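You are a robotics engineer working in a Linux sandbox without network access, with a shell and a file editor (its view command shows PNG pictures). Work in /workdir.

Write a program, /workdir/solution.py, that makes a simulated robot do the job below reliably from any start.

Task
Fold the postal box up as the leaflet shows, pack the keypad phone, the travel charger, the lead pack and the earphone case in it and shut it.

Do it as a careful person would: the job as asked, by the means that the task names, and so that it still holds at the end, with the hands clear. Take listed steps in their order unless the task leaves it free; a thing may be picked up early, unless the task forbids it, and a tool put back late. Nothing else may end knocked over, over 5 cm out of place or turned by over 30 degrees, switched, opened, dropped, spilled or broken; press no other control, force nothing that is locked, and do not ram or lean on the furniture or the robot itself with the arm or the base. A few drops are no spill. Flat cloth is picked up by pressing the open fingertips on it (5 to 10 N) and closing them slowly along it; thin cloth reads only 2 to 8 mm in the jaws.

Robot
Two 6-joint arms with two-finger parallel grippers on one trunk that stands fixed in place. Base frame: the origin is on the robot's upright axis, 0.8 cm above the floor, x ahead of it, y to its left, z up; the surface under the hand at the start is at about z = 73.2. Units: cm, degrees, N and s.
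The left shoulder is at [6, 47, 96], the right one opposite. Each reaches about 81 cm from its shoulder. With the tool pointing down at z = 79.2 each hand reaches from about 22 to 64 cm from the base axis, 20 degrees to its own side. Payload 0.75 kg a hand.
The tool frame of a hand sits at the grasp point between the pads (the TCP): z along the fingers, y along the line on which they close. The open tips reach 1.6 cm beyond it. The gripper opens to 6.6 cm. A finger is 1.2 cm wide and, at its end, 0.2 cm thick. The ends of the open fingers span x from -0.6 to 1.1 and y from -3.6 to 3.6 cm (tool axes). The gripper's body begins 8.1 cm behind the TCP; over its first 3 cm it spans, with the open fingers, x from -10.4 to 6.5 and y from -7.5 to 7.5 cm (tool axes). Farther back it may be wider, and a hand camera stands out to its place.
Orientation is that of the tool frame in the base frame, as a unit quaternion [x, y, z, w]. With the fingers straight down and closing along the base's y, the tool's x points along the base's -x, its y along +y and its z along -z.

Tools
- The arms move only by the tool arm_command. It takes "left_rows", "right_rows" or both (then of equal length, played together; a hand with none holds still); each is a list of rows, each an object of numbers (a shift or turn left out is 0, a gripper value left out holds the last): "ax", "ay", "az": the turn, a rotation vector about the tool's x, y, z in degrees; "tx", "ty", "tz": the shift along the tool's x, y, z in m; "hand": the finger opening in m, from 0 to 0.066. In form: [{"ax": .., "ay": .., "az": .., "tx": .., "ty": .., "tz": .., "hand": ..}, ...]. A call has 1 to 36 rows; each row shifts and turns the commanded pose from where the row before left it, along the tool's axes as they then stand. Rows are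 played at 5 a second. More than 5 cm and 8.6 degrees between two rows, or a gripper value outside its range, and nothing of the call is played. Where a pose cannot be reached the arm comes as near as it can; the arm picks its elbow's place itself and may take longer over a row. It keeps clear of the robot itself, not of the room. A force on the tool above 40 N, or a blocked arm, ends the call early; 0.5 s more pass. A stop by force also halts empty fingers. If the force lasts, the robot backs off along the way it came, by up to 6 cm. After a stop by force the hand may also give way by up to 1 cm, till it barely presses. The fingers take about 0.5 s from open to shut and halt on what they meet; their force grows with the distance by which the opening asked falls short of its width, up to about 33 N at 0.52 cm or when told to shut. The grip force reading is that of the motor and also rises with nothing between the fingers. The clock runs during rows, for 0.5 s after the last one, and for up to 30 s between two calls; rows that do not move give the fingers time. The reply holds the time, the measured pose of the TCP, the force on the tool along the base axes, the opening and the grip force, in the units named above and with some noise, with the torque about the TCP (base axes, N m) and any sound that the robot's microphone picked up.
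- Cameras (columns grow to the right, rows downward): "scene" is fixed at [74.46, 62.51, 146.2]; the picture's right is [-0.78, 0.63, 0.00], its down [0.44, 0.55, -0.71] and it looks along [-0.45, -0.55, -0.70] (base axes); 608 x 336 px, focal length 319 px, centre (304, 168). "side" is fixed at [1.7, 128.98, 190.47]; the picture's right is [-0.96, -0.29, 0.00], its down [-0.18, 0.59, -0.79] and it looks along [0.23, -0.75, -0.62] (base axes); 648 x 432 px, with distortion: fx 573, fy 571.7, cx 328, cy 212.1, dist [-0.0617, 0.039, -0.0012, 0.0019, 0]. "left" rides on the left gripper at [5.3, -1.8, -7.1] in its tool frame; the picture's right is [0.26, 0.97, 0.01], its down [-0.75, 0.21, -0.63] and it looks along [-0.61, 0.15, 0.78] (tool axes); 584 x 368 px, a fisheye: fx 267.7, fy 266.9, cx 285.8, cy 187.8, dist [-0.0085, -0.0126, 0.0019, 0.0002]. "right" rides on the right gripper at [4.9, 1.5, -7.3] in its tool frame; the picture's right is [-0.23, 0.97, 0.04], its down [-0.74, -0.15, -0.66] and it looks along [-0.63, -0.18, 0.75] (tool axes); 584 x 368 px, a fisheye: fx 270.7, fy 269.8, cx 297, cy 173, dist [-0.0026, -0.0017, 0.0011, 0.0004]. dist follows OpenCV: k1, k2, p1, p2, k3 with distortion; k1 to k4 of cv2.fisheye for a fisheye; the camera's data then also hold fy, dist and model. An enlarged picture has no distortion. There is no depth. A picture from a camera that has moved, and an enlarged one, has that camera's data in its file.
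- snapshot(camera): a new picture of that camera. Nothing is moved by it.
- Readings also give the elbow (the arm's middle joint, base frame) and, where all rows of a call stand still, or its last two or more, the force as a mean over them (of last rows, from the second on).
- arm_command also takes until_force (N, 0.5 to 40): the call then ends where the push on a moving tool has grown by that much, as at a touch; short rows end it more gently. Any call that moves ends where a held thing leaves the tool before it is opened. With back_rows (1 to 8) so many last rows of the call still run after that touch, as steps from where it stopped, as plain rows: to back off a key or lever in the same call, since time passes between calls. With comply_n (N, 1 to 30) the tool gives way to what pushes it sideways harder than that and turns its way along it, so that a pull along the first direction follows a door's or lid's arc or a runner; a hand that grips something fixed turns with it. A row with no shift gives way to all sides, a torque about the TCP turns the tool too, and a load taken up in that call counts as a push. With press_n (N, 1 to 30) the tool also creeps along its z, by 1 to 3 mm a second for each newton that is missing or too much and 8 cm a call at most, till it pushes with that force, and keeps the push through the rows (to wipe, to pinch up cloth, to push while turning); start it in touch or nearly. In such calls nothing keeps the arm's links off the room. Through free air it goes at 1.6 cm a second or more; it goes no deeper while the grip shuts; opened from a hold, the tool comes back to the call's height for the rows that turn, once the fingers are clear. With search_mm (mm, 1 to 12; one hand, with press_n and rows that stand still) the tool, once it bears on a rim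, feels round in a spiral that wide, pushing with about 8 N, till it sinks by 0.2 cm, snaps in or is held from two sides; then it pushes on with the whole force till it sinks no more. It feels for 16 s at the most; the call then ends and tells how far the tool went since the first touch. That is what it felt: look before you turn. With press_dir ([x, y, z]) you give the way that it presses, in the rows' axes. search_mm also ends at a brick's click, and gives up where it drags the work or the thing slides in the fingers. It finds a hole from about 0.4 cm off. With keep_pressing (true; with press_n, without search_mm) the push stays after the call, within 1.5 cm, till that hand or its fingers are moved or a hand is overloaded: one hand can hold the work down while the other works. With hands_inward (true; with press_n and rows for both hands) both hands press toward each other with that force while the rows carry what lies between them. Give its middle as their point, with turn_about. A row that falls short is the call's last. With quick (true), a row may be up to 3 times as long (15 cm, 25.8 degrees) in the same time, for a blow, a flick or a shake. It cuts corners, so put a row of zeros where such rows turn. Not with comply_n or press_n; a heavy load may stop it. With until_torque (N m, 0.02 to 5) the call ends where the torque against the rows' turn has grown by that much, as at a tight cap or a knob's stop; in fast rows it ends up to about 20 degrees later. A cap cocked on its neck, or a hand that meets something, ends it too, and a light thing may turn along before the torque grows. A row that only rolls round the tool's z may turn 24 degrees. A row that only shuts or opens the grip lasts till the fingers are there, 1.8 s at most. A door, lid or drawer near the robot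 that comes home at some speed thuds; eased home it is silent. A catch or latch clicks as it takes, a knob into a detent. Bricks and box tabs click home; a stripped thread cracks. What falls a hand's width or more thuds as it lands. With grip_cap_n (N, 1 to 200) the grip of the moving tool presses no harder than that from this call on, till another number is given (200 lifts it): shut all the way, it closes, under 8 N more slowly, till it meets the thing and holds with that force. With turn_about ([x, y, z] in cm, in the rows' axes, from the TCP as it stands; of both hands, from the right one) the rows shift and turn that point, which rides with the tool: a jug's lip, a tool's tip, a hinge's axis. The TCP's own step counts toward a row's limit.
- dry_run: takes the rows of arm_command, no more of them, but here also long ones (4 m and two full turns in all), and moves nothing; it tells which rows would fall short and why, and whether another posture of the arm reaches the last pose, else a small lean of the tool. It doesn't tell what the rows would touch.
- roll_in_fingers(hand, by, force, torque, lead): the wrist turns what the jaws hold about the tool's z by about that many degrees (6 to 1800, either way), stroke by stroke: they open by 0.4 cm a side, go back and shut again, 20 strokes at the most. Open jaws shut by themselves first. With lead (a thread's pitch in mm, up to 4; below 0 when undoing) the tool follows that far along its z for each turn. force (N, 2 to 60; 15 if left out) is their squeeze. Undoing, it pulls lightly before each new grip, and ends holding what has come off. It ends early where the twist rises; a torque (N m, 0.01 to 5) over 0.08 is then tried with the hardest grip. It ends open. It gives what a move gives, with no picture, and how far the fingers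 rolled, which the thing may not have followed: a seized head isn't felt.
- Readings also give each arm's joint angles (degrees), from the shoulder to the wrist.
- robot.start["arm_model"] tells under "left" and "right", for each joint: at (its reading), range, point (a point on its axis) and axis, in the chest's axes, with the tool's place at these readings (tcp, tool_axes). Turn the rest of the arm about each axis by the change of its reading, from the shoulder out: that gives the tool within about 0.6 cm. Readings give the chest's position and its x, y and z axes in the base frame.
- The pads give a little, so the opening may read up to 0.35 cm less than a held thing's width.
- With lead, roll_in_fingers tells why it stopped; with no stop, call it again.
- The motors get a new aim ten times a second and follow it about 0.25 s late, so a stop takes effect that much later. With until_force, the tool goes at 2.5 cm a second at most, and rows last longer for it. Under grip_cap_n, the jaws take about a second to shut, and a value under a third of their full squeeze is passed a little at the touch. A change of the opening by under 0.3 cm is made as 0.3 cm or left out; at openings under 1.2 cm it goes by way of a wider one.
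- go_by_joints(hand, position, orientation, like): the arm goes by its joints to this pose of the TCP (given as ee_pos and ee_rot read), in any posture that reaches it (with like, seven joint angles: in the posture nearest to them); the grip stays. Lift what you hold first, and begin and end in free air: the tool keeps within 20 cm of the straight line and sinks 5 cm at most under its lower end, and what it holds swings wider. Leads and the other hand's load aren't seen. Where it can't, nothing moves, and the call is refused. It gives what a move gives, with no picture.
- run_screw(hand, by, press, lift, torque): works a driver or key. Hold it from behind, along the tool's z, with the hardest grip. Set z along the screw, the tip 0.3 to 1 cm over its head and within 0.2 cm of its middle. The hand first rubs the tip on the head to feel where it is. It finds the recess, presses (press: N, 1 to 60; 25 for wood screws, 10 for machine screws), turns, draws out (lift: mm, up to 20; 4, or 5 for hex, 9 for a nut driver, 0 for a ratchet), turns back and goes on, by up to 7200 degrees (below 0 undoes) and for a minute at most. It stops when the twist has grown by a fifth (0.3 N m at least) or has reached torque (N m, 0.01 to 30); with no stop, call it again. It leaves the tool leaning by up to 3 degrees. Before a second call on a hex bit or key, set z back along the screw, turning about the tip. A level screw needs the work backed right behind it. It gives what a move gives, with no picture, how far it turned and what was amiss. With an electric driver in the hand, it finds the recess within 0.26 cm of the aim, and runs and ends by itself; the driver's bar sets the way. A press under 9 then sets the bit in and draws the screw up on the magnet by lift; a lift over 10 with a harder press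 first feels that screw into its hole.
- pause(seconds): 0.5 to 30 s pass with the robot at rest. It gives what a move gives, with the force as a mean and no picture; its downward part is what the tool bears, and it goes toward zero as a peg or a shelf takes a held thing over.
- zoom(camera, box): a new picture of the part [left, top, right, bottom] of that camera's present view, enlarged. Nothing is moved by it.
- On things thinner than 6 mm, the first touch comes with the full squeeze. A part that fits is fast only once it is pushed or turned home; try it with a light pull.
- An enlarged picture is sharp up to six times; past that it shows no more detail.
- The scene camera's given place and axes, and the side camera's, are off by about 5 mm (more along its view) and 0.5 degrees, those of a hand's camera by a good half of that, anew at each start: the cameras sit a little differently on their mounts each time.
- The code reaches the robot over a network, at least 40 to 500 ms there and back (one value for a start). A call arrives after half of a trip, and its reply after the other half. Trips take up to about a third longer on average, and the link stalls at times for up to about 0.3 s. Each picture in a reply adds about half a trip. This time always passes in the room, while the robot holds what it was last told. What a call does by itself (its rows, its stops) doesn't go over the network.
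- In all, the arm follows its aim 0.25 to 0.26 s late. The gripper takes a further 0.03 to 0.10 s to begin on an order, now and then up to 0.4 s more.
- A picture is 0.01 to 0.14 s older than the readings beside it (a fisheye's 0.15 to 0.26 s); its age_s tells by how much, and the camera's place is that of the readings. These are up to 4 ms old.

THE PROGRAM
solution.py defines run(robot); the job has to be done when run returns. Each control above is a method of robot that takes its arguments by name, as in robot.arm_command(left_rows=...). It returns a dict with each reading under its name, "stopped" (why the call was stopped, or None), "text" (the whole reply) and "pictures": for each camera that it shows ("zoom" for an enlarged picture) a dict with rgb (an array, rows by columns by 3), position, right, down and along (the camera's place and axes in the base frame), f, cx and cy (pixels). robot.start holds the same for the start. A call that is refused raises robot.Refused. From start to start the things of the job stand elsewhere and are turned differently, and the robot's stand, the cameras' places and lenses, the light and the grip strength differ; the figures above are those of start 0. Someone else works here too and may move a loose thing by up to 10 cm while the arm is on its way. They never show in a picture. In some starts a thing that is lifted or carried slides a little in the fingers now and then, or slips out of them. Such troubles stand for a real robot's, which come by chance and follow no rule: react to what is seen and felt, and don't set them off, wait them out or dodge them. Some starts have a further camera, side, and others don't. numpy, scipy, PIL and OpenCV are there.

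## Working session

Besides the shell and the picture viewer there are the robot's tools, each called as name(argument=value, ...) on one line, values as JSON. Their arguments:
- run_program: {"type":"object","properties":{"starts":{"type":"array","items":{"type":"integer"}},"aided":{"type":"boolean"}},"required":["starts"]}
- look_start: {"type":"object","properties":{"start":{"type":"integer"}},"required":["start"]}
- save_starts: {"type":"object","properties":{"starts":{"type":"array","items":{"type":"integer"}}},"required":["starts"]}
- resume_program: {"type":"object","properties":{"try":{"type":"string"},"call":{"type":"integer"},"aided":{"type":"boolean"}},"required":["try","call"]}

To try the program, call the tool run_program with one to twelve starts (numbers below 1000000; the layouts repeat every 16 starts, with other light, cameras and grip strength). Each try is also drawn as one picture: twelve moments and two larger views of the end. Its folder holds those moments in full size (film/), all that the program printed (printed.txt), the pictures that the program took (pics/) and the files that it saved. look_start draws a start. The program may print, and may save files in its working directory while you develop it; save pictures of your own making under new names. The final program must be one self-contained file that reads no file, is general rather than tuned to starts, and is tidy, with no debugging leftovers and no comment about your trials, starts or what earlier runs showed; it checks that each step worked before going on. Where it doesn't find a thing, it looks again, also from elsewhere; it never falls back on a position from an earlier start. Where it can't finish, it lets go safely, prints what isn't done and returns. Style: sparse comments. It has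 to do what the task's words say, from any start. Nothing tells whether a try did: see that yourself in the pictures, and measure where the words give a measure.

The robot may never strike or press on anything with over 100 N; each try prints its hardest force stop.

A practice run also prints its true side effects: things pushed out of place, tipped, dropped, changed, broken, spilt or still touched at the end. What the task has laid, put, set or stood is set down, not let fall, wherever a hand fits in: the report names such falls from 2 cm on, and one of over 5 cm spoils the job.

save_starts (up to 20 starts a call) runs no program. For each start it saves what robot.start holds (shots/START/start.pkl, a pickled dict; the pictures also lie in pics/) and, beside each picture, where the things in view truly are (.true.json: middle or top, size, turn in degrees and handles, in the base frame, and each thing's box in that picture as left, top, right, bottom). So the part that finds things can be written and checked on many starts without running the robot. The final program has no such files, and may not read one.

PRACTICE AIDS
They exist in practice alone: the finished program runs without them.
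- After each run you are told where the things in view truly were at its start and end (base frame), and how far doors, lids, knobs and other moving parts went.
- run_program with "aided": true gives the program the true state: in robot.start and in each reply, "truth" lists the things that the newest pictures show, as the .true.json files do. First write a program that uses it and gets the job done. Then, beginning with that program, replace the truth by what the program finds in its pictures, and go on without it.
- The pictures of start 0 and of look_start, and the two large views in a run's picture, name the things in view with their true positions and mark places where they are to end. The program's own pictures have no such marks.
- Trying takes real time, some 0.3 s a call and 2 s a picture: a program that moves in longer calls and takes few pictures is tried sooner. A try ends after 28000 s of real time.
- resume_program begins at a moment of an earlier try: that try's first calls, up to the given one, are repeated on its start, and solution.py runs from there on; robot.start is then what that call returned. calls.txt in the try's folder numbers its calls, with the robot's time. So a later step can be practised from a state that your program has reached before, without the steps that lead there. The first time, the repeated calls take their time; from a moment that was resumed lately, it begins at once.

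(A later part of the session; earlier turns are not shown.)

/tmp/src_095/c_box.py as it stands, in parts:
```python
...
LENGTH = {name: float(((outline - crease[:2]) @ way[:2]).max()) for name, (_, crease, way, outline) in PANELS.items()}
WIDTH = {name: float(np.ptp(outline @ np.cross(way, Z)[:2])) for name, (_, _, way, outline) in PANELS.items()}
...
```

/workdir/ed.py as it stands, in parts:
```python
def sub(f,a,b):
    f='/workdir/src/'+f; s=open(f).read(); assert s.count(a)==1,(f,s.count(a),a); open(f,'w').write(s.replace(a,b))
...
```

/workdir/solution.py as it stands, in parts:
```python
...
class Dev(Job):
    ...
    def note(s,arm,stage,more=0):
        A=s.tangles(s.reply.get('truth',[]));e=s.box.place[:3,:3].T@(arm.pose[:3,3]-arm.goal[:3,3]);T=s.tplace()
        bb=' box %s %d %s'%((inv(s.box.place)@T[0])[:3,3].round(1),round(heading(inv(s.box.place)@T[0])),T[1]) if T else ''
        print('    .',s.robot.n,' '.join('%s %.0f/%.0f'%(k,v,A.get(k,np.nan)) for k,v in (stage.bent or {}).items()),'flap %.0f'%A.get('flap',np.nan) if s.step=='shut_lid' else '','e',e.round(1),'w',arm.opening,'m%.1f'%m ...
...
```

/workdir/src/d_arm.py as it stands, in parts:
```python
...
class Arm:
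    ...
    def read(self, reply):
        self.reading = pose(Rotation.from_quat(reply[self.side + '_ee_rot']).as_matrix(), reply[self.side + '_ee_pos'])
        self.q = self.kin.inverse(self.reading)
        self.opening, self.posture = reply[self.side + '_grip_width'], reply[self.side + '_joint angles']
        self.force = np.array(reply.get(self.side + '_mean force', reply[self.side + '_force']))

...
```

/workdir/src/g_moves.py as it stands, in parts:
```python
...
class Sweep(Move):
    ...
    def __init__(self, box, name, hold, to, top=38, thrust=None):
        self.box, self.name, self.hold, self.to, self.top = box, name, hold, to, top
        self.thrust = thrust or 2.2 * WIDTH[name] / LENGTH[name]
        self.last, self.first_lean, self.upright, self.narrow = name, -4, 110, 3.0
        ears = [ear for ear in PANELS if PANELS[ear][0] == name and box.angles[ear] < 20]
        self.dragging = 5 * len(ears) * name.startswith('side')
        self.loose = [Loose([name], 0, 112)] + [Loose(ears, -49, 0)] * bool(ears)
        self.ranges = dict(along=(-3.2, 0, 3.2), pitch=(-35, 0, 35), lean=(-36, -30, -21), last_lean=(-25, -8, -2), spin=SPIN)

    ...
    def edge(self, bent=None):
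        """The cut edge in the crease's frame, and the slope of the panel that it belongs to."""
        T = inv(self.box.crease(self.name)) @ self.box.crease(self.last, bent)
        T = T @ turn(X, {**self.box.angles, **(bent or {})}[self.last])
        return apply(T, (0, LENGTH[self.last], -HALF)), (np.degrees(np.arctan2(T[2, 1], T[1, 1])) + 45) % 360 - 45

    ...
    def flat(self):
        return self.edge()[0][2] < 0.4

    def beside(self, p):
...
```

```bash
cd /workdir && python3 - <<'E'
exec(open('/workdir/ed.py').read())
sub('g_moves.py','''        return self.edge()[0][2] < 0.4
''','''        """Whether the edge is too low to get under; one that lies low at first has to be seen to rise."""
        return self.edge()[0][2] < np.clip(self.edge(self.at_first)[0][2] + 0.15, 0.4, 0.9)
''')
sub('g_moves.py','''        self.thrust = thrust or 2.2 * WIDTH[name] / LENGTH[name]
''','''        self.thrust, self.at_first = thrust or 2.2 * WIDTH[name] / LENGTH[name], dict(box.angles)
''')
E
cat src/h_x_survey.py src/c_item.py
```

```text
SHEET_WIDTH, SHEET_LEAN, SHEET_HEIGHT = 42.6, 17.3, 26.5
LEAFLET = prism(np.array([(-1, -1), (1.15, -1), (1.15, 1), (1, 1)]) * (SHEET_LEAN, SHEET_HEIGHT),
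                -SHEET_WIDTH / 2, SHEET_WIDTH / 2) @ turn(X, -90)


class Surveyor(Watcher):
    """Gets to know the table, and uses the flat blank as a target for measuring the arms' and cameras' errors."""

    def balance(self, sights, pts, tint, ranks):
        """Takes the colour cast out of each camera by the darker or the brighter of these points."""
        for camera in {sight.camera for sight in sights}:
            seen = np.vstack([sample(sight.rgb, sight.pixels(pts))[sight.sees(pts, [PLATFORM])]
                              for sight in sights if sight.camera is camera])
            if len(seen) > 40:
                low, high = np.percentile(seen.sum(1), ranks)
                gains = tint / (np.median(seen[(seen.sum(1) >= low) & (seen.sum(1) <= high)], 0) + 1)
                camera.gains = gains / gains.mean()
        for sight in sights:
            sight.develop()

    def calibrate(self, sights, reaches):
        self.fit(sights, {'place': np.array([5, 5, 2, 10]), **{sight.camera: sight.camera.SPREAD for sight in sights}}, reaches)
        self.table = self.box.place[2, 3] - HALF
        return self.agreement(sights)

    def find_blank(self, sights):
        def attempt(place):
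            self.box.place = place
            for sight in sights:
                sight.camera.errors = 0 * sight.camera.SPREAD
            self.balance(sights, apply(place, FACES.point), CARD_TINT, (40, 85))
            return self.calibrate(sights, (4, 4, 3, 2, 1.5, 1, 0.6, 0.4))

        earlier, self.box = [self.box.place] if self.box else [], Box(shift(42, 0, self.table))
        self.balance(sights, block(np.arange(28, 62, 2), np.arange(-48, 49, 2), [self.table]), np.array([0.97, 1, 1.03]), (10, 40))
        return attempt(max(earlier + self.guesses(sights, 25, [(yaw - 50, yaw, yaw + 50) for yaw in range(0, 360, 90)]), key=attempt))

    def find_leaflet(self, sights):
        """The leaflet is a white sheet that leans back on the dark mat."""
        across = np.linspace(-0.48, 0.48, 15) * SHEET_WIDTH
        face = np.array([(t * SHEET_LEAN, y, t * SHEET_HEIGHT) for t in (0.03, 0.1, 0.3, 0.6) for y in across])
        around = np.vstack([block((-1, -3), across, [0]), block((0, 2, 4), np.r_[across[[0, -1]] * 1.1, across[[0, -1]] * 1.2], [0])])
        masks = [sight.softened(2 * sight.pale + sight.card - 1, 0.7, (60, 0, self.table)) for sight in sights]

        def place(p):
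            return shift(p.x, p.y, self.table) @ turn(Z, p.yaw)

        def cost(p):
            return sum(sign * sample(mask, sight.pixels(apply(place(p), pts))).sum(1)
                       for sight, mask in zip(sights, masks) for sign, pts in ((-1, face), (1.5, around)))

        foot = place(min((self.search(cost, dict(x=(45, 62, 85), y=(-30, 0, 30), yaw=(-40, 0, 40))) for _ in range(3)), key=lambda p: p.score))
        self.fixtures = [LEAFLET @ inv(foot)]

    def plan_view(self, sights, masks):
        """For each square centimetre of the table's plane, the share of the pictures in which a mask holds."""
        grid = block(np.arange(110), np.arange(-80, 80), [self.table])
        seen = np.array([sight.sees(grid, self.fixtures + [PLATFORM]) for sight in sights])
        marked = np.array([sample(mask, sight.pixels(grid)) for sight, mask in zip(sights, masks)])
        return grid, np.float32((marked * seen).sum(0) / (seen.sum(0) + 0.1))

    def find_top(self, sights):
        """The table has a wooden rim round its mat, and the room's wall at its right end."""
        grid, wood = self.plan_view(sights, [sight.card for sight in sights])
        wood = cv2.GaussianBlur((wood * (distance(self.box.solids(None, self.box.place), grid) > 1)).reshape(110, -1).T, (0, 0), 1.5)
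        along = np.linspace(-0.48, 0.48, 40)
        ring = np.vstack([block((-0.5, 0.5), along, [0]), block(along[::2], (-0.5, 0.5), [0])])

        def line(p, ring, margin):
            return apply(shift(p.x, p.y) @ turn(Z, p.yaw), ring * vec(p.depth + margin, p.width + margin, 0)[..., None, :])[..., :2]

        def cost(p):
            return (sample(wood, line(p, ring, -11) - grid[0, :2]) - sample(wood, line(p, ring, -2) - grid[0, :2])).sum(1)

        ranges = dict(x=(40, 58, 75), y=(-20, 0, 20), yaw=(-25, 0, 25), depth=(62, 70, 78), width=(108, 120, 132))
        best = min((self.search(cost, ranges, 50) for _ in range(4)), key=lambda p: p.score)
        self.top = line(best, vec(*rectangle(-0.5, 0.5, -0.5, 0.5).T, 0), 0)
        self.walls = [prism(line(best, vec(*rectangle(-2, 2, -2, -0.5).T, 0), 0), 0, 300)]

    def find_item(self, name, sights, on_edge=False):
        """Notes the thing where most of these pictures agree that it lies."""
        others = self.things(self.items.get(name))
        found = [(weight, item) for sight in sights for weight, item in sight.spot(name, on_edge, self.table, self.top, self.scenery())
                 if name != 'travel charger' or distance(others, item.place[:3, 3]) > 0]

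        def support(entry):
            return entry[0] + sum(weight for weight, item in found if gap(item.place, entry[1].place)[0] < 1.5)

        if found:
            self.items[name] = max(found, key=support)[1]
        return bool(found)

    def find_clutter(self, sights):
        """Other things on the mat look bright from some sides only; within reach, where a false one would hinder, from all."""
        grid, share = self.plan_view(sights, [sight.card + sight.pale for sight in sights])
        known = self.fixtures + self.things() + self.box.solids(None, self.box.place)
        share = cv2.medianBlur(share.reshape(110, -1), 5).ravel() * (distance(known, grid) > 4) * (outside_by(self.top, grid) < -4)
        for hull in clumps(grid[share > 0.18, :2], 1):
            place, length, width = enclosing(hull, self.table)
            solid = prism(rectangle(-length, length, -width, width) / 2, -12, 12) @ inv(place)
            if width > 6 and share[distance([solid], grid) < 0].max() > np.interp(place[0, 3], (50, 62), (0.9, 0.45)):
                self.fixtures.append(solid)

    def viewpoints(self, arm, target, near, far, slant=52, count=1000):
        """Free poses, as joint angles, from which the hand's camera has the target just beyond the fingers."""
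        draw = self.random.uniform
        R = rot(Z, draw(-180, 180, count)) @ rot(X, slant * draw(0, 1, count) ** 0.7) @ rot(Z, draw(-180, 180, count)) @ DOWN
        T = pose(R, target + draw(-3, 3, (count, 3)) * (1, 1, 0)) @ shift(z=-draw(near, far, count)) @ turn(X, draw(-24, -8, count)) @ inv(arm.camera)
        cost, q = self.hand_cost(arm, T, WIDE, self.box.solids(None, self.box.place), room=4)
        other, balls = self.other(arm), arm.balls(q, WIDE)
        cost += self.crowding(balls, other.balls(other.aim, other.opening)) + short_of(-T[:, 2, 2], 0.45)
        cost += short_of(distance(self.fixtures + [PLATFORM], balls[0][:, :-7]) - balls[1][:-7], 3).max(1)
        return q[cost == 0]

    def look_from(self, arm, q):
        with suppress(Failed):
            self.travel(arm, arm.true_pose(q), WIDE, rest=2)
        return self.snap(arm)

    def tour(self, arm, count=12):
        """Pictures of the blank with the joints in as many different positions as may be."""
        options = self.viewpoints(arm, apply(self.box.place, 7.5 * Y) + 8 * arm.sign * Y, 24, 36)
        chosen, sights = [arm.aim], []
        for _ in range(count):
            chosen.append(options[norm((options[:, None] - chosen) / options.std(0)).min(1).argmax()])
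        while len(chosen) > 1:
            chosen = sorted(chosen[1:], key=lambda q: gap(arm.goal, arm.true_pose(q))[1] + np.abs(q - arm.aim).max())
            sights.append(self.look_from(arm, chosen[0]))
        self.park(arm)
        return sights

    def peek(self, pts, near, far, slant=52):
        """A picture by a free hand, from where the fewest of these points are hidden."""
        def hidden(option):
            arm, q = option
            sights[arm].T = arm.camera_pose(q)
            return 0.001 * np.abs(q - arm.aim).max() - sights[arm].sees(pts, hiding).mean()

        sights, hiding = {arm: Sight(arm.picture, arm, self.arms, WIDE) for arm in self.arms if not arm.engaged}, self.scenery()
        options = [(arm, q) for arm in sights for q in self.viewpoints(arm, pts.mean(0), near, far, slant)[:15]]
        return [self.look_from(*min(options, key=hidden))] if options else []

    def overview(self):
        return [self.snap(camera) for camera in self.stands + self.arms]

    def close_ups(self):
        pts = apply(self.box.place, self.box.outline())
        return [self.enlarge(stand, np.vstack([pts, pts + 5 * Z])) for stand in self.stands]

    def survey(self):
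        sights = self.overview()
        for _ in range(3):
            self.find_blank(sights)
            self.find_leaflet(sights)
            self.find_top(sights)
            early = self.close_ups()
            for arm in self.arms:
                self.park(arm)
            first = self.close_ups() + self.overview()
            self.find_blank(first)
            toured = [sight for arm in self.arms for sight in self.tour(arm)]
            sights = self.overview()
            every = early + first + toured + sights
            self.balance(every, apply(self.box.place, FACES.point), CARD_TINT, (40, 85))
            self.calibrate(every, (2.5, 2, 1.5, 1, 0.6, 0.4, 0.25))
            if self.agreement(toured) > 0.65 and min(self.agreement(first), self.agreement(sights)) > 0.45:
                break
        else:
            raise Failed('the blank is not to be found')
        self.find_leaflet(every)
        self.find_top(toured + sights)
        for name in ITEMS:
            if not self.find_item(name, toured + sights):
                self.locate(name)
        self.find_clutter(toured + sights)

    def look(self, loose=()):
        sights = self.close_ups() + [self.snap(arm) for arm in self.arms]
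        wanted = EDGES.panel == list(PANELS).index(loose[0].names[0] if loose else 'front')
        for _ in range(3):
            if self.measure(sights, loose):
                return True
            frames = (self.box.place @ stacked(self.box.panels()))[EDGES.panel[wanted]]
            sights += self.peek(carried(frames, EDGES.point[wanted]), 18, 30) or self.overview()
        if self.agreement(sights) < 0.4:
            raise Failed('the box does not look as it should')
        return False

    def locate(self, name):
        """Looks at a thing from close above, and all over the table where it is not there."""
        def found(sights):
            return self.find_item(name, sights) or attempt > 2 and self.find_item(name, sights, True)

        for attempt in range(10):
            if name in self.items and found(self.peek(self.items[name].corners(1), 20, 29, 20 + 4 * attempt)):
                return self.items[name]
            if attempt == 1:
                for arm in self.arms:
                    self.park(arm)
            if not found(self.overview()) and attempt:
                found(self.peek(block((35, 55), np.add((-8, 8), (35, -35, 12, -12)[attempt % 4]), [self.table]), 28, 38))
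        raise Failed(f'the {name} is not to be found')


# Rough length, width and height, and the colour that marks each thing.
ITEMS = {
    'keypad phone': ((11.2, 4.85, 1.65), lambda r, g, b, pale: r > 1.12 * g + np.maximum(g - b, 0) + 6),
    'lead pack': ((9.5, 4.5, 2.0), lambda r, g, b, pale: g > 1.1 * np.maximum(r, b) + 5),
    'earphone case': ((5.65, 5.05, 2.05), lambda r, g, b, pale: (b > 1.65 * r + 6) & (b > 1.3 * g)),
    'travel charger': ((5.8, 3.65, 2.1), lambda r, g, b, pale: (pale > 0.5) & (g < 0.58 * (r + b))),
}


class Item:
    """A thing to be packed; its place is the middle of its underside, with x along it."""

    def __init__(self, name, place, size):
        self.name, self.place, self.size = name, place, np.array(size)
        self.on_edge = size[2] > 3

    def outline(self, margin=0.0):
        long, wide = self.size[:2] / 2 + margin
        return rectangle(-long, long, -wide, wide)

    def corners(self, margin):
        return apply(self.place, vec(*self.outline(margin).T, self.size[2]))

    @property
    def solid(self):
        return prism(self.outline(), -5, self.size[2]) @ inv(self.place)
```

```bash
cd /workdir && cat > fin.sh <<'E'
cd /workdir; cat src/[a-w]_*.py | grep -v 'self\.note(' | sed 's/, px=px)/)/' > solution.py
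E
bash fin.sh; wc solution.py; python3 - <<'E'
import ast,re,collections
s=open('/workdir/solution.py').read();t=ast.parse(s)
defs=[n.name for n in ast.walk(t) if isinstance(n,(ast.FunctionDef,ast.ClassDef))]+[x.id for n in t.body if isinstance(n,ast.Assign) for tt in n.targets for x in ast.walk(tt) if isinstance(x,ast.Name)]
print('unused:',[d for d in set(defs) if len(re.findall(r'\b'+d+r'\b',s))<2])
at=collections.Counter((n.attr,type(n.ctx).__name__) for n in ast.walk(t) if isinstance(n,ast.Attribute))
print('stored only:',[a for a,c in at if c=='Store' and (a,'Load') not in at])
print('longest',max(map(len,s.split('\n'))),[l for l in s.split('\n') if 'print(' in l or 'truth' in l or 'open(' in l])
ns={};exec(s,ns);print('ok')
E
grep -n '#' solution.py; python3 -m pyflakes solution.py 2>&1 | head
```

```text
  2105  12359 104334 solution.py
unused: ['wrap']
stored only: ['used']
longest 155 ["            print('trying again:', trouble)", '            print(trouble)', "    print('not done:', ', '.join(step.__name__.replace('_', ' ') for step in steps))"]
ok
260:# The blank's die cut, flat: x across it, y from the front wall to the lid, z up from the card's middle.
384:# Rough length, width and height, and the colour that marks each thing.
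585:                # A wall that folds away from a finger counts as lost, too.
855:# One moment of a move, in the box's frame: the working hand, the creases as bent then, the push that it takes.
961:    # The inner fingertip's distance from the wall and its height, the lean, two creases, the push inward and down.
967:        # A wall that is already curled is raised by the outer finger.
1045:        # A lid that has been shut before is pushed near its crease, or its wings would come down on the ears.
1874:                # The tabs stand over their slots; rocking the grip draws them down.
1961:            # A lid that does not hold gets the room and the time to show it.
2046:            # The box may have come to hide it.
python3.13: No module named pyflakes
```

run_program(starts=[1200,1201,1202,1203,1204,1205])

```text
start 1200: the program ran to its end; ended at 1953 s after 1238 calls; force stops 0; side effects: none; picture: runs/103_start1200/film.png
truly, at the start (base frame, cm): postal box middle [42.2, -13.6, 73.3], turned -3.0 degrees; keypad phone middle [62.6, 30.7, 74.0], turned 178.0 degrees; postal box inside top [42.3, -13.4, 73.5], turned -3.0 degrees; travel charger middle [32.8, 31.3, 74.2], turned -72.0 degrees; lead pack middle [48.9, -38.0, 74.2], turned -176.0 degrees; earphone case middle [39.4, -38.6, 74.2], turned 81.0 degrees; postal box lid middle [43.5, 8.1, 73.3], turned to 0.0 degrees (shut 90.0, open 0.0); postal box lid flap middle [44.1, 18.2, 73.3], turned to 0.0 degrees (shut 90.0, open 0.0); postal box left lid wing middle [30.9, 9.1, 73.3], turned to 0.0 degrees (shut 90.0, open 0.0); postal box back wall middle [42.9, -2.5, 73.3], turned to -0.0 degrees (shut 90.0, open 0.0); postal box right lid wing middle [56.1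, 7.7, 73.3], turned to 0.0 degrees (shut 90.0, open 0.0); postal box left back ear middle [29.3, -1.8, 73.3], turned to 0.0 degrees (shut 90.0, open 0.0); postal box right back ear middle [56.4, -3.3, 73.3], turned to 0.0 degrees (shut 90.0, open 0.0); postal box front wall middle [41.6, -24.7, 73.3], turned to -0.0 degrees (shut 90.0, open 0.0); postal box wall top middle [41.5, -27.5, 73.3], turned to -0.0 degrees (shut 90.0, open 0.0); postal box left front ear middle [28.0, -24.1, 73.3], turned to -0.0 degrees (shut 90.0, open 0.0)
truly, at the end (base frame, cm): postal box middle [40.5, 5.5, 73.3], turned -24.0 degrees; keypad phone middle [38.7, 11.1, 74.3], turned 66.0 degrees; postal box inside top [40.5, 5.7, 73.5], turned -24.0 degrees; travel charger middle [43.6, 0.4, 74.5], turned 67.0 degrees; lead pack middle [35.0, 4.3, 74.5], turned 66.0 degrees; earphone case middle [46.9, 5.8, 74.5], turned -27.0 degrees; postal box left back ear middle [36.1, 16.5, 75.8], turned to 90.7 degrees (shut 90.0, open 0.0); postal box back wall middle [44.0, 13.5, 75.8], turned to 87.6 degrees (shut 90.0, open 0.0); postal box left lid wing middle [30.8, 10.2, 76.1], turned to 90.1 degrees (shut 90.0, open 0.0); postal box left side middle [30.2, 10.0, 75.8], turned to 89.6 degrees (shut 90.0, open 0.0); postal box lid middle [40.7, 6.1, 78.0], turned to 93.7 degrees (shut 90.0, open 0.0); postal box right back ear middle [51.5, 9.8, 75.7], turned to 89.5 degrees (shut 90.0, open 0.0); postal box wall top middle [37.1, -2.1, 78.3], turned to 80.3 degrees (shut 90.0, open 0.0); postal box right front ear middle [44.6, -5.4, 75.7], turned to 89.6 degrees (shut 90.0, open 0.0); postal box front wall middle [37.0, -2.4, 75.8], turned to 89.5 degrees (shut 90.0, open 0.0); postal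 box inner wall middle [37.3, -1.8, 75.9], turned to 98.7 degrees (shut 90.0, open 0.0)
truly, parts that move: postal box lid turns from 90 (shut) to 0 (open) degrees: 0 at the start, -0.4 to 93.7 on the way, 93.7 at the end; postal box lid flap turns from 90 (shut) to 0 (open) degrees: 0 at the start, 0 to 127.2 on the way, 86.1 at the end; postal box left lid wing turns from 90 (shut) to 0 (open) degrees: 0 at the start, 0 to 172 on the way, 90.1 at the end; postal box back wall turns from 90 (shut) to 0 (open) degrees: -0 at the start, -0.1 to 90.7 on the way, 87.6 at the end; postal box right lid wing turns from 90 (shut) to 0 (open) degrees: 0 at the start, 0 to 171.6 on the way, 89.8 at the end; postal box left back ear turns from 90 (shut) to 0 (open) degrees: 0 at the start, -76.9 to 170.9 on the way, 90.7 at the end; postal box right back ear turns from 90 (shut) to 0 (open) degrees: 0 at the start, -78.9 to 170.5 on the way, 89.5 at the end; postal box front wall turns from 90 (shut) to 0 (open) degrees: -0 at the start, -0 to 90.8 on the way, 89.5 at the end
trying again: the wing- does not come up
trying again: the wing- does not come up

start 1201: the program ran to its end; ended at 1923 s after 1095 calls; force stops 0; side effects: none; picture: runs/103_start1201/film.png
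truly, at the start (base frame, cm): postal box middle [44.1, -1.0, 75.1], turned -172.0 degrees; keypad phone middle [52.6, -42.3, 75.7], turned -91.0 degrees; postal box inside top [44.2, -1.2, 75.2], turned -172.0 degrees; travel charger middle [38.2, 28.1, 76.0], turned 116.0 degrees; lead pack middle [28.1, 26.5, 75.9], turned -83.0 degrees; earphone case middle [67.6, -35.4, 75.9], turned -66.0 degrees; postal box right front ear middle [29.2, 8.3, 75.1], turned to -0.0 degrees (shut 90.0, open 0.0); postal box wall top middle [42.3, 12.8, 75.1], turned to -0.0 degrees (shut 90.0, open 0.0); postal box front wall middle [42.7, 10.0, 75.1], turned to -0.0 degrees (shut 90.0, open 0.0); postal box inner wall middle [41.9, 15.5, 75.1], turned to -0.0 degrees (shut 90.0, open 0.0); postal box right side middle [30.7, -2.8, 75.1], turned to 0.0 degrees (shut 90.0, open 0.0); postal box right back ear middle [32.2, -13.8, 75.1], turned to 0.0 degrees (shut 90.0, open 0.0); postal box right lid wing middle [34.6, -24.5, 75.1], turned to 0.0 degrees (shut 90.0, open 0.0); postal box back wall middle [45.6, -12.0, 75.1], turned to -0.0 degrees (shut 90.0, open 0.0); postal box lid middle [47.1, -22.5, 75.1], turned to 0.0 degrees (shut 90.0, open 0.0); postal box left front ear middle [56.1, 12.0, 75.1], turned to -0.0 degrees (shut 90.0, open 0.0)
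truly, at the end (base frame, cm): postal box middle [39.3, -2.4, 75.1], turned -20.0 degrees; keypad phone middle [37.4, 2.7, 76.0], turned -111.0 degrees; postal box inside top [39.3, -2.2, 75.2], turned -20.0 degrees; travel charger middle [42.9, -7.3, 76.3], turned -110.0 degrees; lead pack middle [34.3, -3.4, 76.2], turned -111.0 degrees; earphone case middle [46.6, -0.9, 76.2], turned -19.0 degrees; postal box wall top middle [36.4, -10.2, 80.1], turned to 80.2 degrees (shut 90.0, open 0.0); postal box front wall middle [36.3, -10.6, 77.6], turned to 89.5 degrees (shut 90.0, open 0.0); postal box inner wall middle [36.6, -9.9, 77.7], turned to 98.8 degrees (shut 90.0, open 0.0); postal box lid flap middle [36.7, -9.5, 77.6], turned to 86.1 degrees (shut 90.0, open 0.0); postal box left back ear middle [34.2, 8.3, 77.6], turned to 89.4 degrees (shut 90.0, open 0.0); postal box left front ear middle [28.7, -7.4, 77.6], turned to 89.6 degrees (shut 90.0, open 0.0); postal box back wall middle [42.3, 5.8, 77.6], turned to 87.5 degrees (shut 90.0, open 0.0); postal box lid middle [39.5, -1.7, 79.8], turned to 93.6 degrees (shut 90.0, open 0.0); postal box left lid wing middle [29.3, 1.7, 77.9], turned to 88.8 degrees (shut 90.0, open 0.0); postal box right side middle [49.8, -6.2, 77.6], turned to 90.3 degrees (shut 90.0, open 0.0)
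truly, parts that move: postal box right front ear turns from 90 (shut) to 0 (open) degrees: -0 at the start, -78.9 to 171.1 on the way, 89.6 at the end; postal box wall top turns from 90 (shut) to 0 (open) degrees: -0 at the start, -0 to 98.8 on the way, 80.2 at the end; postal box front wall turns from 90 (shut) to 0 (open) degrees: -0 at the start, -0 to 91 on the way, 89.5 at the end; postal box inner wall turns from 90 (shut) to 0 (open) degrees: -0 at the start, -0 to 111.3 on the way, 98.8 at the end; postal box right side turns from 90 (shut) to 0 (open) degrees: 0 at the start, 0 to 161.3 on the way, 90.3 at the end; postal box right back ear turns from 90 (shut) to 0 (open) degrees: 0 at the start, -78.9 to 172 on the way, 89.5 at the end; postal box right lid wing turns from 90 (shut) to 0 (open) degrees: 0 at the start, 0 to 170.3 on the way, 89.6 at the end; postal box back wall turns from 90 (shut) to 0 (open) degrees: -0 at the start, -0.7 to 90.6 on the way, 87.5 at the end

start 1202: the program ran to its end; ended at 1675 s after 1158 calls; force stops 0; side effects: none; picture: runs/103_start1202/film.png
truly, at the start (base frame, cm): postal box middle [38.7, -1.3, 74.0], turned 140.0 degrees; keypad phone middle [38.5, 40.2, 74.7], turned -29.0 degrees; postal box inside top [38.6, -1.5, 74.1], turned 140.0 degrees; travel charger middle [25.7, 26.3, 74.9], turned -51.0 degrees; lead pack middle [52.4, -27.7, 74.8], turned -64.0 degrees; earphone case middle [60.1, -41.7, 74.9], turned 87.0 degrees; postal box left lid wing middle [34.2, -26.3, 74.0], turned to 0.0 degrees (shut 90.0, open 0.0); postal box left back ear middle [42.0, -18.5, 74.0], turned to 0.0 degrees (shut 90.0, open 0.0); postal box right front ear middle [35.5, 16.0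, 74.0], turned to -0.0 degrees (shut 90.0, open 0.0); postal box lid middle [24.7, -18.0, 74.0], turned to -0.0 degrees (shut 90.0, open 0.0); postal box right side middle [28.3, 7.4, 74.0], turned to 0.0 degrees (shut 90.0, open 0.0); postal box back wall middle [31.5, -9.8, 74.0], turned to -0.0 degrees (shut 90.0, open 0.0); postal box left side middle [49.1, -10.1, 74.0], turned to 0.0 degrees (shut 90.0, open 0.0); postal box front wall middle [45.9, 7.2, 74.0], turned to -0.0 degrees (shut 90.0, open 0.0); postal box wall top middle [47.7, 9.3, 74.0], turned to -0.0 degrees (shut 90.0, open 0.0); postal box lid flap middle [18.2, -25.7, 74.0], turned to 0.0 degrees (shut 90.0, open 0.0)
truly, at the end (base frame, cm): postal box middle [37.2, -1.5, 74.0], turned -174.0 degrees; keypad phone middle [41.6, -5.4, 75.0], turned 96.0 degrees; postal box inside top [37.2, -1.7, 74.1], turned -174.0 degrees; travel charger middle [32.0, 1.2, 75.2], turned 97.0 degrees; lead pack middle [41.4, 1.7, 75.1], turned -84.0 degrees; postal box right back ear middle [29.8, -10.8, 76.5], turned to 89.4 degrees (shut 90.0, open 0.0); postal box back wall middle [38.2, -10.2, 76.5], turned to 87.5 degrees (shut 90.0, open 0.0); postal box wall top middle [36.3, 6.8, 79.0], turned to 80.0 degrees (shut 90.0, open 0.0); postal box front wall middle [36.2, 7.1, 76.5], turned to 89.5 degrees (shut 90.0, open 0.0); postal box inner wall middle [36.3, 6.4, 76.6], turned to 99.1 degrees (shut 90.0, open 0.0); postal box right front ear middle [28.1, 5.8, 76.5], turned to 89.6 degrees (shut 90.0, open 0.0); postal box lid flap middle [36.4, 5.9, 76.5], turned to 85.8 degrees (shut 90.0, open 0.0); postal box left back ear middle [46.5, -8.9, 76.4], turned to 89.4 degrees (shut 90.0, open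 0.0); postal box lid middle [37.3, -2.2, 78.7], turned to 93.9 degrees (shut 90.0, open 0.0); postal box right lid wing middle [26.8, -3.1, 76.8], turned to 93.6 degrees (shut 90.0, open 0.0); postal box right side middle [26.1, -2.8, 76.5], turned to 89.5 degrees (shut 90.0, open 0.0)
truly, parts that move: postal box left lid wing turns from 90 (shut) to 0 (open) degrees: 0 at the start, 0 to 171.4 on the way, 88.9 at the end; postal box left back ear turns from 90 (shut) to 0 (open) degrees: 0 at the start, -78.9 to 166.1 on the way, 89.4 at the end; postal box right front ear turns from 90 (shut) to 0 (open) degrees: -0 at the start, -77.7 to 167.2 on the way, 89.6 at the end; postal box lid turns from 90 (shut) to 0 (open) degrees: -0 at the start, -0.4 to 93.9 on the way, 93.9 at the end; postal box right side turns from 90 (shut) to 0 (open) degrees: 0 at the start, 0 to 160.8 on the way, 89.5 at the end; postal box back wall turns from 90 (shut) to 0 (open) degrees: -0 at the start, -0.8 to 90.6 on the way, 87.5 at the end; postal box left side turns from 90 (shut) to 0 (open) degrees: 0 at the start, 0 to 161.6 on the way, 90 at the end; postal box front wall turns from 90 (shut) to 0 (open) degrees: -0 at the start, -0 to 90.7 on the way, 89.5 at the end

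start 1203: the program ran to its end; ended at 2110 s after 1182 calls; force stops 0; side effects: none; picture: runs/103_start1203/film.png
truly, at the start (base frame, cm): postal box middle [38.6, 10.2, 75.1], turned -179.0 degrees; keypad phone middle [59.1, 43.2, 75.8], turned -23.0 degrees; postal box inside top [38.6, 10.1, 75.2], turned -179.0 degrees; travel charger middle [59.5, -24.5, 76.0], turned -156.0 degrees; lead pack middle [44.7, 36.4, 75.9], turned 133.0 degrees; earphone case middle [61.3, -39.0, 75.9], turned 76.0 degrees; postal box inner wall middle [38.4, 26.9, 75.1], turned to -0.0 degrees (shut 90.0, open 0.0); postal box wall top middle [38.5, 24.1, 75.1], turned to -0.0 degrees (shut 90.0, open 0.0); postal box front wall middle [38.5, 21.4, 75.1], turned to -0.0 degrees (shut 90.0, open 0.0); postal box right back ear middle [25.2, -1.0, 75.1], turned to 0.0 degrees (shut 90.0, open 0.0); postal box right lid wing middle [26.3, -12.0, 75.1], turned to 0.0 degrees (shut 90.0, open 0.0); postal box left front ear middle [52.1, 21.6, 75.1], turned to -0.0 degrees (shut 90.0, open 0.0); postal box right front ear middle [24.9, 21.3, 75.1], turned to -0.0 degrees (shut 90.0, open 0.0); postal box back wall middle [38.8, -0.9, 75.1], turned to -0.0 degrees (shut 90.0, open 0.0); postal box lid middle [38.9, -11.5, 75.1], turned to 0.0 degrees (shut 90.0, open 0.0); postal box right side middle [25.0, 10.1, 75.1], turned to 0.0 degrees (shut 90.0, open 0.0)
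truly, at the end (base frame, cm): postal box middle [46.3, -11.2, 75.1], turned 28.0 degrees; keypad phone middle [40.9, -8.2, 76.1], turned -62.0 degrees; postal box inside top [46.2, -11.0, 75.2], turned 28.0 degrees; travel charger middle [52.0, -11.3, 76.3], turned 120.0 degrees; lead pack middle [43.3, -15.6, 76.2], turned -62.0 degrees; earphone case middle [49.5, -4.1, 76.2], turned 28.0 degrees; postal box left side middle [36.4, -16.5, 77.5], turned to 89.7 degrees (shut 90.0, open 0.0); postal box left lid wing middle [36.6, -15.9, 78.2], turned to 90.0 degrees (shut 90.0, open 0.0); postal box wall top middle [50.2, -18.6, 80.0], turned to 93.7 degrees (shut 90.0, open 0.0); postal box lid flap middle [49.8, -17.8, 78.2], turned to 87.8 degrees (shut 90.0, open 0.0); postal box front wall middle [50.4, -18.8, 77.5], turned to 89.4 degrees (shut 90.0, open 0.0); postal box inner wall middle [50.0, -18.2, 77.5], turned to 85.5 degrees (shut 90.0, open 0.0); postal box lid middle [45.9, -10.6, 80.1], turned to 91.6 degrees (shut 90.0, open 0.0); postal box left back ear middle [34.9, -7.8, 77.5], turned to 89.4 degrees (shut 90.0, open 0.0); postal box back wall middle [42.1, -3.5, 77.5], turned to 87.3 degrees (shut 90.0, open 0.0); postal box right lid wing middle [55.4, -5.9, 78.2], turned to 93.8 degrees (shut 90.0, open 0.0)
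truly, parts that move: postal box inner wall turns from 90 (shut) to 0 (open) degrees: -0 at the start, -0 to 111.7 on the way, 85.5 at the end; postal box wall top turns from 90 (shut) to 0 (open) degrees: -0 at the start, -0 to 98.7 on the way, 93.7 at the end; postal box front wall turns from 90 (shut) to 0 (open) degrees: -0 at the start, -0 to 90.9 on the way, 89.4 at the end; postal box right back ear turns from 90 (shut) to 0 (open) degrees: 0 at the start, -78.1 to 168.9 on the way, 89.4 at the end; postal box right lid wing turns from 90 (shut) to 0 (open) degrees: 0 at the start, 0 to 167.6 on the way, 93.8 at the end; postal box left front ear turns from 90 (shut) to 0 (open) degrees: -0 at the start, -78.9 to 169 on the way, 89.6 at the end; postal box right front ear turns from 90 (shut) to 0 (open) degrees: -0 at the start, -78.1 to 172 on the way, 89.6 at the end; postal box back wall turns from 90 (shut) to 0 (open) degrees: -0 at the start, -0.5 to 90.6 on the way, 87.3 at the end

start 1204: the program ran to its end; ended at 2097 s after 1244 calls; force stops 0; side effects: none; picture: runs/103_start1204/film.png
truly, at the start (base frame, cm): postal box middle [31.4, -5.3, 74.6], turned 155.0 degrees; keypad phone middle [34.4, 35.5, 75.2], turned 55.0 degrees; postal box inside top [31.3, -5.4, 74.7], turned 155.0 degrees; travel charger middle [45.7, -45.8, 75.5], turned 134.0 degrees; lead pack middle [48.8, -36.0, 75.5], turned 154.0 degrees; earphone case middle [48.8, 23.0, 75.5], turned -8.0 degrees; postal box left back ear middle [39.0, -21.0, 74.6], turned to 0.0 degrees (shut 90.0, open 0.0); postal box left lid wing middle [33.5, -30.6, 74.6], turned to 0.0 degrees (shut 90.0, open 0.0); postal box left side middle [43.7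, -11.0, 74.6], turned to 0.0 degrees (shut 90.0, open 0.0); postal box right front ear middle [23.8, 10.7, 74.6], turned to -0.0 degrees (shut 90.0, open 0.0); postal box lid middle [22.2, -25.0, 74.6], turned to -0.0 degrees (shut 90.0, open 0.0); postal box back wall middle [26.7, -15.3, 74.6], turned to -0.0 degrees (shut 90.0, open 0.0); postal box front wall middle [36.1, 4.8, 74.6], turned to -0.0 degrees (shut 90.0, open 0.0); postal box wall top middle [37.2, 7.4, 74.6], turned to -0.0 degrees (shut 90.0, open 0.0); postal box right side middle [19.0, 0.5, 74.6], turned to 0.0 degrees (shut 90.0, open 0.0); postal box inner wall middle [38.4, 9.8, 74.6], turned to -0.0 degrees (shut 90.0, open 0.0)
truly, at the end (base frame, cm): postal box middle [32.0, 2.0, 74.6], turned -158.0 degrees; keypad phone middle [37.3, -0.5, 75.5], turned 112.0 degrees; travel charger middle [26.5, 3.0, 75.8], turned -68.0 degrees; lead pack middle [35.0, 6.0, 75.8], turned 112.0 degrees; earphone case middle [27.6, -3.6, 75.8], turned 29.0 degrees; postal box wall top middle [28.9, 9.7, 79.5], turned to 80.1 degrees (shut 90.0, open 0.0); postal box front wall middle [28.8, 10.1, 77.0], turned to 89.5 degrees (shut 90.0, open 0.0); postal box inner wall middle [29.0, 9.4, 77.2], turned to 98.9 degrees (shut 90.0, open 0.0); postal box right back ear middle [27.4, -8.9, 77.0], turned to 89.4 degrees (shut 90.0, open 0.0); postal box lid flap middle [29.2, 9.0, 77.1], turned to 85.9 degrees (shut 90.0, open 0.0); postal box back wall middle [35.3, -6.1, 77.0], turned to 87.5 degrees (shut 90.0, open 0.0); postal box left side middle [42.4, 6.2, 77.0], turned to 89.6 degrees (shut 90.0, open 0.0); postal box left lid wing middle [42.1, 5.6, 77.4], turned to 90.9 degrees (shut 90.0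, open 0.0); postal box lid middle [32.3, 1.4, 79.3], turned to 93.8 degrees (shut 90.0, open 0.0); postal box right lid wing middle [22.4, -2.4, 77.4], turned to 94.1 degrees (shut 90.0, open 0.0); postal box left back ear middle [43.0, -2.6, 77.0], turned to 89.4 degrees (shut 90.0, open 0.0)
truly, parts that move: postal box left back ear turns from 90 (shut) to 0 (open) degrees: 0 at the start, -78.9 to 169.8 on the way, 89.4 at the end; postal box left lid wing turns from 90 (shut) to 0 (open) degrees: 0 at the start, 0 to 172 on the way, 90.9 at the end; postal box left side turns from 90 (shut) to 0 (open) degrees: 0 at the start, 0 to 161.2 on the way, 89.6 at the end; postal box right front ear turns from 90 (shut) to 0 (open) degrees: -0 at the start, -68.6 to 172 on the way, 89.6 at the end; postal box lid turns from 90 (shut) to 0 (open) degrees: -0 at the start, -0.3 to 93.9 on the way, 93.8 at the end; postal box back wall turns from 90 (shut) to 0 (open) degrees: -0 at the start, -0.5 to 90.5 on the way, 87.5 at the end; postal box front wall turns from 90 (shut) to 0 (open) degrees: -0 at the start, -0 to 91.1 on the way, 89.5 at the end; postal box wall top turns from 90 (shut) to 0 (open) degrees: -0 at the start, -0 to 98.6 on the way, 80.1 at the end

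start 1205: the program ran to its end; ended at 1826 s after 1043 calls; force stops 0; side effects: none; picture: runs/103_start1205/film.png
truly, at the start (base frame, cm): postal box middle [49.4, -2.6, 74.7], turned 180.0 degrees; keypad phone middle [35.5, 27.1, 75.3], turned 24.0 degrees; postal box inside top [49.4, -2.7, 74.8], turned 180.0 degrees; travel charger middle [37.9, -43.6, 75.6], turned -73.0 degrees; lead pack middle [49.2, 28.9, 75.6], turned 150.0 degrees; earphone case middle [64.8, -39.0, 75.6], turned -144.0 degrees; postal box right back ear middle [35.8, -13.5, 74.7], turned to 0.0 degrees (shut 90.0, open 0.0); postal box right lid wing middle [36.7, -24.5, 74.7], turned to 0.0 degrees (shut 90.0, open 0.0); postal box right side middle [35.8, -2.4, 74.7], turned to 0.0 degrees (shut 90.0, open 0.0); postal box right front ear middle [35.9, 8.8, 74.7], turned to -0.0 degrees (shut 90.0, open 0.0); postal box back wall middle [49.4, -13.7, 74.7], turned to -0.0 degrees (shut 90.0, open 0.0); postal box lid middle [49.3, -24.3, 74.7], turned to 0.0 degrees (shut 90.0, open 0.0); postal box front wall middle [49.5, 8.6, 74.7], turned to -0.0 degrees (shut 90.0, open 0.0); postal box wall top middle [49.6, 11.4, 74.7], turned to -0.0 degrees (shut 90.0, open 0.0); postal box inner wall middle [49.6, 14.1, 74.7], turned to -0.0 degrees (shut 90.0, open 0.0); postal box lid flap middle [49.2, -34.4, 74.7], turned to 0.0 degrees (shut 90.0, open 0.0)
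truly, at the end (base frame, cm): postal box middle [46.5, -5.3, 74.7], turned 160.0 degrees; keypad phone middle [48.4, -10.6, 75.6], turned -110.0 degrees; postal box inside top [46.4, -5.4, 74.8], turned 160.0 degrees; travel charger middle [41.6, -0.1, 75.9], turned 70.0 degrees; lead pack middle [51.1, -4.3, 75.9], turned 71.0 degrees; earphone case middle [39.9, -6.3, 75.9], turned -22.0 degrees; postal box back wall middle [43.5, -13.5, 77.1], turned to 87.6 degrees (shut 90.0, open 0.0); postal box right back ear middle [35.8, -10.3, 77.1], turned to 89.4 degrees (shut 90.0, open 0.0); postal box left back ear middle [51.6, -16.0, 77.1], turned to 89.5 degrees (shut 90.0, open 0.0); postal box right front ear middle [41.6, 5.4, 77.2], turned to 89.6 degrees (shut 90.0, open 0.0); postal box lid middle [46.3, -5.9, 79.3], turned to 94.1 degrees (shut 90.0, open 0.0); postal box right lid wing middle [36.3, -2.1, 77.4], turned to 91.1 degrees (shut 90.0, open 0.0); postal box right side middle [36.0, -1.5, 77.1], turned to 89.6 degrees (shut 90.0, open 0.0); postal box left lid wing middle [56.3, -9.3, 77.4], turned to 94.3 degrees (shut 90.0, open 0.0); postal box wall top middle [49.3, 2.6, 79.6], turned to 80.2 degrees (shut 90.0, open 0.0); postal box left side middle [57.0, -9.0, 77.1], turned to 90.2 degrees (shut 90.0, open 0.0)
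truly, parts that move: postal box right back ear turns from 90 (shut) to 0 (open) degrees: 0 at the start, -78.9 to 167.5 on the way, 89.4 at the end; postal box right lid wing turns from 90 (shut) to 0 (open) degrees: 0 at the start, 0 to 167.9 on the way, 91.1 at the end; postal box right side turns from 90 (shut) to 0 (open) degrees: 0 at the start, 0 to 161.3 on the way, 89.6 at the end; postal box right front ear turns from 90 (shut) to 0 (open) degrees: -0 at the start, -78.9 to 169.9 on the way, 89.6 at the end; postal box back wall turns from 90 (shut) to 0 (open) degrees: -0 at the start, -0.1 to 90.5 on the way, 87.6 at the end; postal box lid turns from 90 (shut) to 0 (open) degrees: 0 at the start, -0.4 to 94.1 on the way, 94.1 at the end; postal box front wall turns from 90 (shut) to 0 (open) degrees: -0 at the start, -0 to 91 on the way, 89.5 at the end; postal box wall top turns from 90 (shut) to 0 (open) degrees: -0 at the start, -0 to 98.7 on the way, 80.2 at the end
```

```bash
cd /workdir; ls; cat fin.sh; ls -d */ | tail -20; grep -n "wrap\b" solution.py src/*.py | head -20; grep -n "\.used" solution.py src/*.py
```

```text
boxposes.json
clut.py
cq.py
dq.sh
dump.py
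dv.sh
ed.py
ev.py
fake.py
fin.sh
fk.sh
fsum.py
geo.py
lg.py
lib.py
lifts.py
map.py
mk.sh
mont.py
nt.sh
old
pic.py
pics
replay.py
rg.sh
runs
shots
sm.sh
solution.py
src
start0
stops.py
why.py
cd /workdir; cat src/[a-w]_*.py | grep -v 'self\.note(' | sed 's/, px=px)/)/' > solution.py
old/
pics/
runs/
shots/
src/
start0/
solution.py:80:def wrap(deg, period=360):
src/a_base.py:80:def wrap(deg, period=360):
src/x_job.py:45:        if t: print('  item',s.robot.n,name,'calls',s.robot.n-n,'err',(apply(s.off,t['centre'])-it.place[:3,3])[:2].round(1),round(wrap(heading(it.place)-90-t['yaw'],180)),(it.size[1::-1]-t['size'][:2]).round(1),'box',apply(inv(s.box.place),it.place[:3,3])[:2].round(1),'tilt',t['tilt'])
src/x_job.py:67:def _wrap(k,f):
src/x_job.py:71:for _k in STEPS: setattr(Dev,_k,_wrap(_k,getattr(Dev,_k)))
solution.py:214:        self.used = used
src/b_kin.py:9:        self.used = used
```

```bash
cd /workdir; sed -n 1,120p src/a_base.py; sed -n 1,60p src/b_kin.py; ls runs | tail -12
```

```text
import re
from collections import namedtuple
from contextlib import suppress
from itertools import product
from types import SimpleNamespace

import cv2
import numpy as np
from scipy.spatial.transform import Rotation

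X, Y, Z = np.eye(3)
SIDES = ('left', 'right')
DOWN = np.diag([-1.0, 1, -1])


def vec(*parts):
    return np.stack(np.broadcast_arrays(*parts), -1).astype(float)


def norm(v):
    return np.linalg.norm(v, axis=-1)


def unit(v):
    return v / (norm(v)[..., None] + 1e-12)


def rot(axis, deg):
    x, y, z = axis
    K = np.array([[0, -z, y], [z, 0, -x], [-y, x, 0]], float)
    a = np.radians(deg)[..., None, None]
    return np.eye(3) + np.sin(a) * K + (1 - np.cos(a)) * (K @ K)


def rotvec(R):
    return Rotation.from_matrix(R).as_rotvec()


def pose(R=np.eye(3), p=(0, 0, 0)):
    T = np.zeros(np.broadcast_shapes(np.shape(R)[:-2], np.shape(p)[:-1]) + (4, 4))
    T[..., :3, :3], T[..., :3, 3], T[..., 3, 3] = R, p, 1
    return T


def shift(x=0, y=0, z=0):
    return pose(p=vec(x, y, z))


def turn(axis, deg):
    return pose(rot(axis, deg))


def twist(v):
    return pose(Rotation.from_rotvec(np.array(v[..., 3:6])).as_matrix(), v[..., :3])


def inv(T):
    R = T[..., :3, :3].swapaxes(-1, -2)
    return pose(R, -(R @ T[..., :3, 3:])[..., 0])


def apply(T, pts):
    pts = np.asarray(pts, float)
    return pts @ T[..., :3, :3].swapaxes(-1, -2) + (T[..., None, :3, 3] if pts.ndim > 1 else T[..., :3, 3])


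def blend(A, B, t):
    part = cv2.Rodrigues(t * rotvec(A[:3, :3].T @ B[:3, :3]))[0]
    return pose(A[:3, :3] @ part, A[:3, 3] + t * (B[:3, 3] - A[:3, 3]))


def gap(A, B):
    return norm(B[:3, 3] - A[:3, 3]), np.degrees(norm(rotvec(A[:3, :3].T @ B[:3, :3])))


def heading(T):
    return np.degrees(np.arctan2(T[..., 1, 0], T[..., 0, 0]))


def wrap(deg, period=360):
    return (deg + period / 2) % period - period / 2


def sin(deg):
    return np.sin(np.radians(deg))


def cos(deg):
    return np.cos(np.radians(deg))


def short_of(value, least):
    return np.maximum(least - value, 0)


def block(xs, ys, zs):
    return np.array([(x, y, z) for x in xs for y in ys for z in zs], float)


def rectangle(x0, x1, y0, y1):
    return np.array([(x0, y0), (x1, y0), (x1, y1), (x0, y1)], float)


def prism(outline, low, high):
    """A convex solid as its bounding planes, from an anticlockwise outline."""
    along = np.roll(outline, -1, 0) - outline
    out = unit(vec(along[:, 1], -along[:, 0], 0))
    planes = [[*n, -n[:2] @ p] for n, p in zip(out, outline)] + [[0, 0, 1, -high], [0, 0, -1, low]]
    return np.array(planes + planes[-1:] * (10 - len(planes)))


def distance(solids, pts):
    if not len(solids):
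        return np.full(pts.shape[:-1], 99.0)
    planes = np.asarray(solids, np.float32).swapaxes(0, 1)
    flat = np.ones((4, pts[..., 0].size), np.float32)
    flat[:3] = pts.reshape(-1, 3).T
    return (planes.reshape(-1, 4) @ flat).reshape(10, len(solids), -1).max(0).min(0).reshape(pts.shape[:-1])



class Kinematics:
    """Six joints with a spherical wrist, built from the robot's own model."""

    def __init__(self, start, side):
        m = start['arm_model'][side]
        used = [i for i, r in enumerate(m['range']) if r[1] > r[0]]
        chest = pose(np.array(start['chest axes'], float).T, start['chest position'])
        self.used = used
        self.limits = np.array(m['range'], float)[used]
        self.axis = np.array([unit(chest[:3, :3] @ m['axis'][i]) for i in used])
        self.point = apply(chest, np.array(m['point'])[used])
        self.tool = chest @ pose(Rotation.from_matrix(np.array(m['tool_axes']).T).as_matrix(), m['tcp'])
        self.tool, self.axis, self.point = self.chain(-np.array(m['at'])[used])
        self.shoulder = self.point[1]
        self.wrist = apply(inv(self.tool), self.point[4])

    def chain(self, q):
        R, t = np.eye(3), np.zeros(np.shape(q)[:-1] + (3,))
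        axes, points = [], []
        for i, (a, p) in enumerate(zip(self.axis, self.point)):
            points.append(R @ p + t)
            R = R @ rot(a, q[..., i])
            axes.append(R @ a)
            t = points[-1] - R @ p
        return pose(R, t) @ self.tool, np.stack(axes, -2), np.stack(points, -2)

    def forward(self, q):
        return self.chain(q)[0]

    def jacobian(self, q):
        T, axes, points = self.chain(q)
        return np.concatenate([np.cross(axes, T[..., None, :3, 3] - points), axes], -1)

    def inverse(self, T):
        """Joint angles for poses; beyond reach the elbow's angle turns negative."""
        d = apply(T, self.wrist) - self.shoulder
        upper, fore = self.point[2] - self.point[1], self.point[4] - self.point[2]
        a, b, c = norm(upper), norm(fore), norm(d)
        rise = np.arcsin(d[..., 2] / c)
        over = np.maximum(c - a - b, 0) / a
        up = rise + np.arccos(np.clip((a * a + c * c - b * b) / (2 * a * c), -1, 1)) - over
        down = rise - np.arccos(np.clip((b * b + c * c - a * a) / (2 * b * c), -1, 1)) + over
        q = np.zeros(np.shape(c) + (6,))
        q[..., 0] = np.degrees(np.arctan2(d[..., 1], d[..., 0])) * np.sign(self.axis[0, 2])
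        q[..., 1] = np.degrees(np.arctan2(upper[2], upper[0]) - up)
        q[..., 2] = np.degrees(np.arctan2(fore[2], fore[0]) - down) - q[..., 1]
        frame = self.tool[:3, :3].T @ np.array([np.cross(self.axis[4], self.axis[3]), self.axis[4], self.axis[3]]).T
        W = frame.T @ (inv(self.forward(q)) @ T)[..., :3, :3] @ frame
        sign = np.sign(self.axis[5] @ self.axis[3])
        q[..., 3:] = np.degrees(vec(np.arctan2(W[..., 1, 2], W[..., 0, 2]), np.arccos(np.clip(W[..., 2, 2], -1, 1)),
                                    sign * np.arctan2(W[..., 2, 1], -W[..., 2, 0])))
        return q
102_start170
102_start171
102_start172
102_start173
102_start174
102_start175
103_start1200
103_start1201
103_start1202
103_start1203
103_start1204
103_start1205
```

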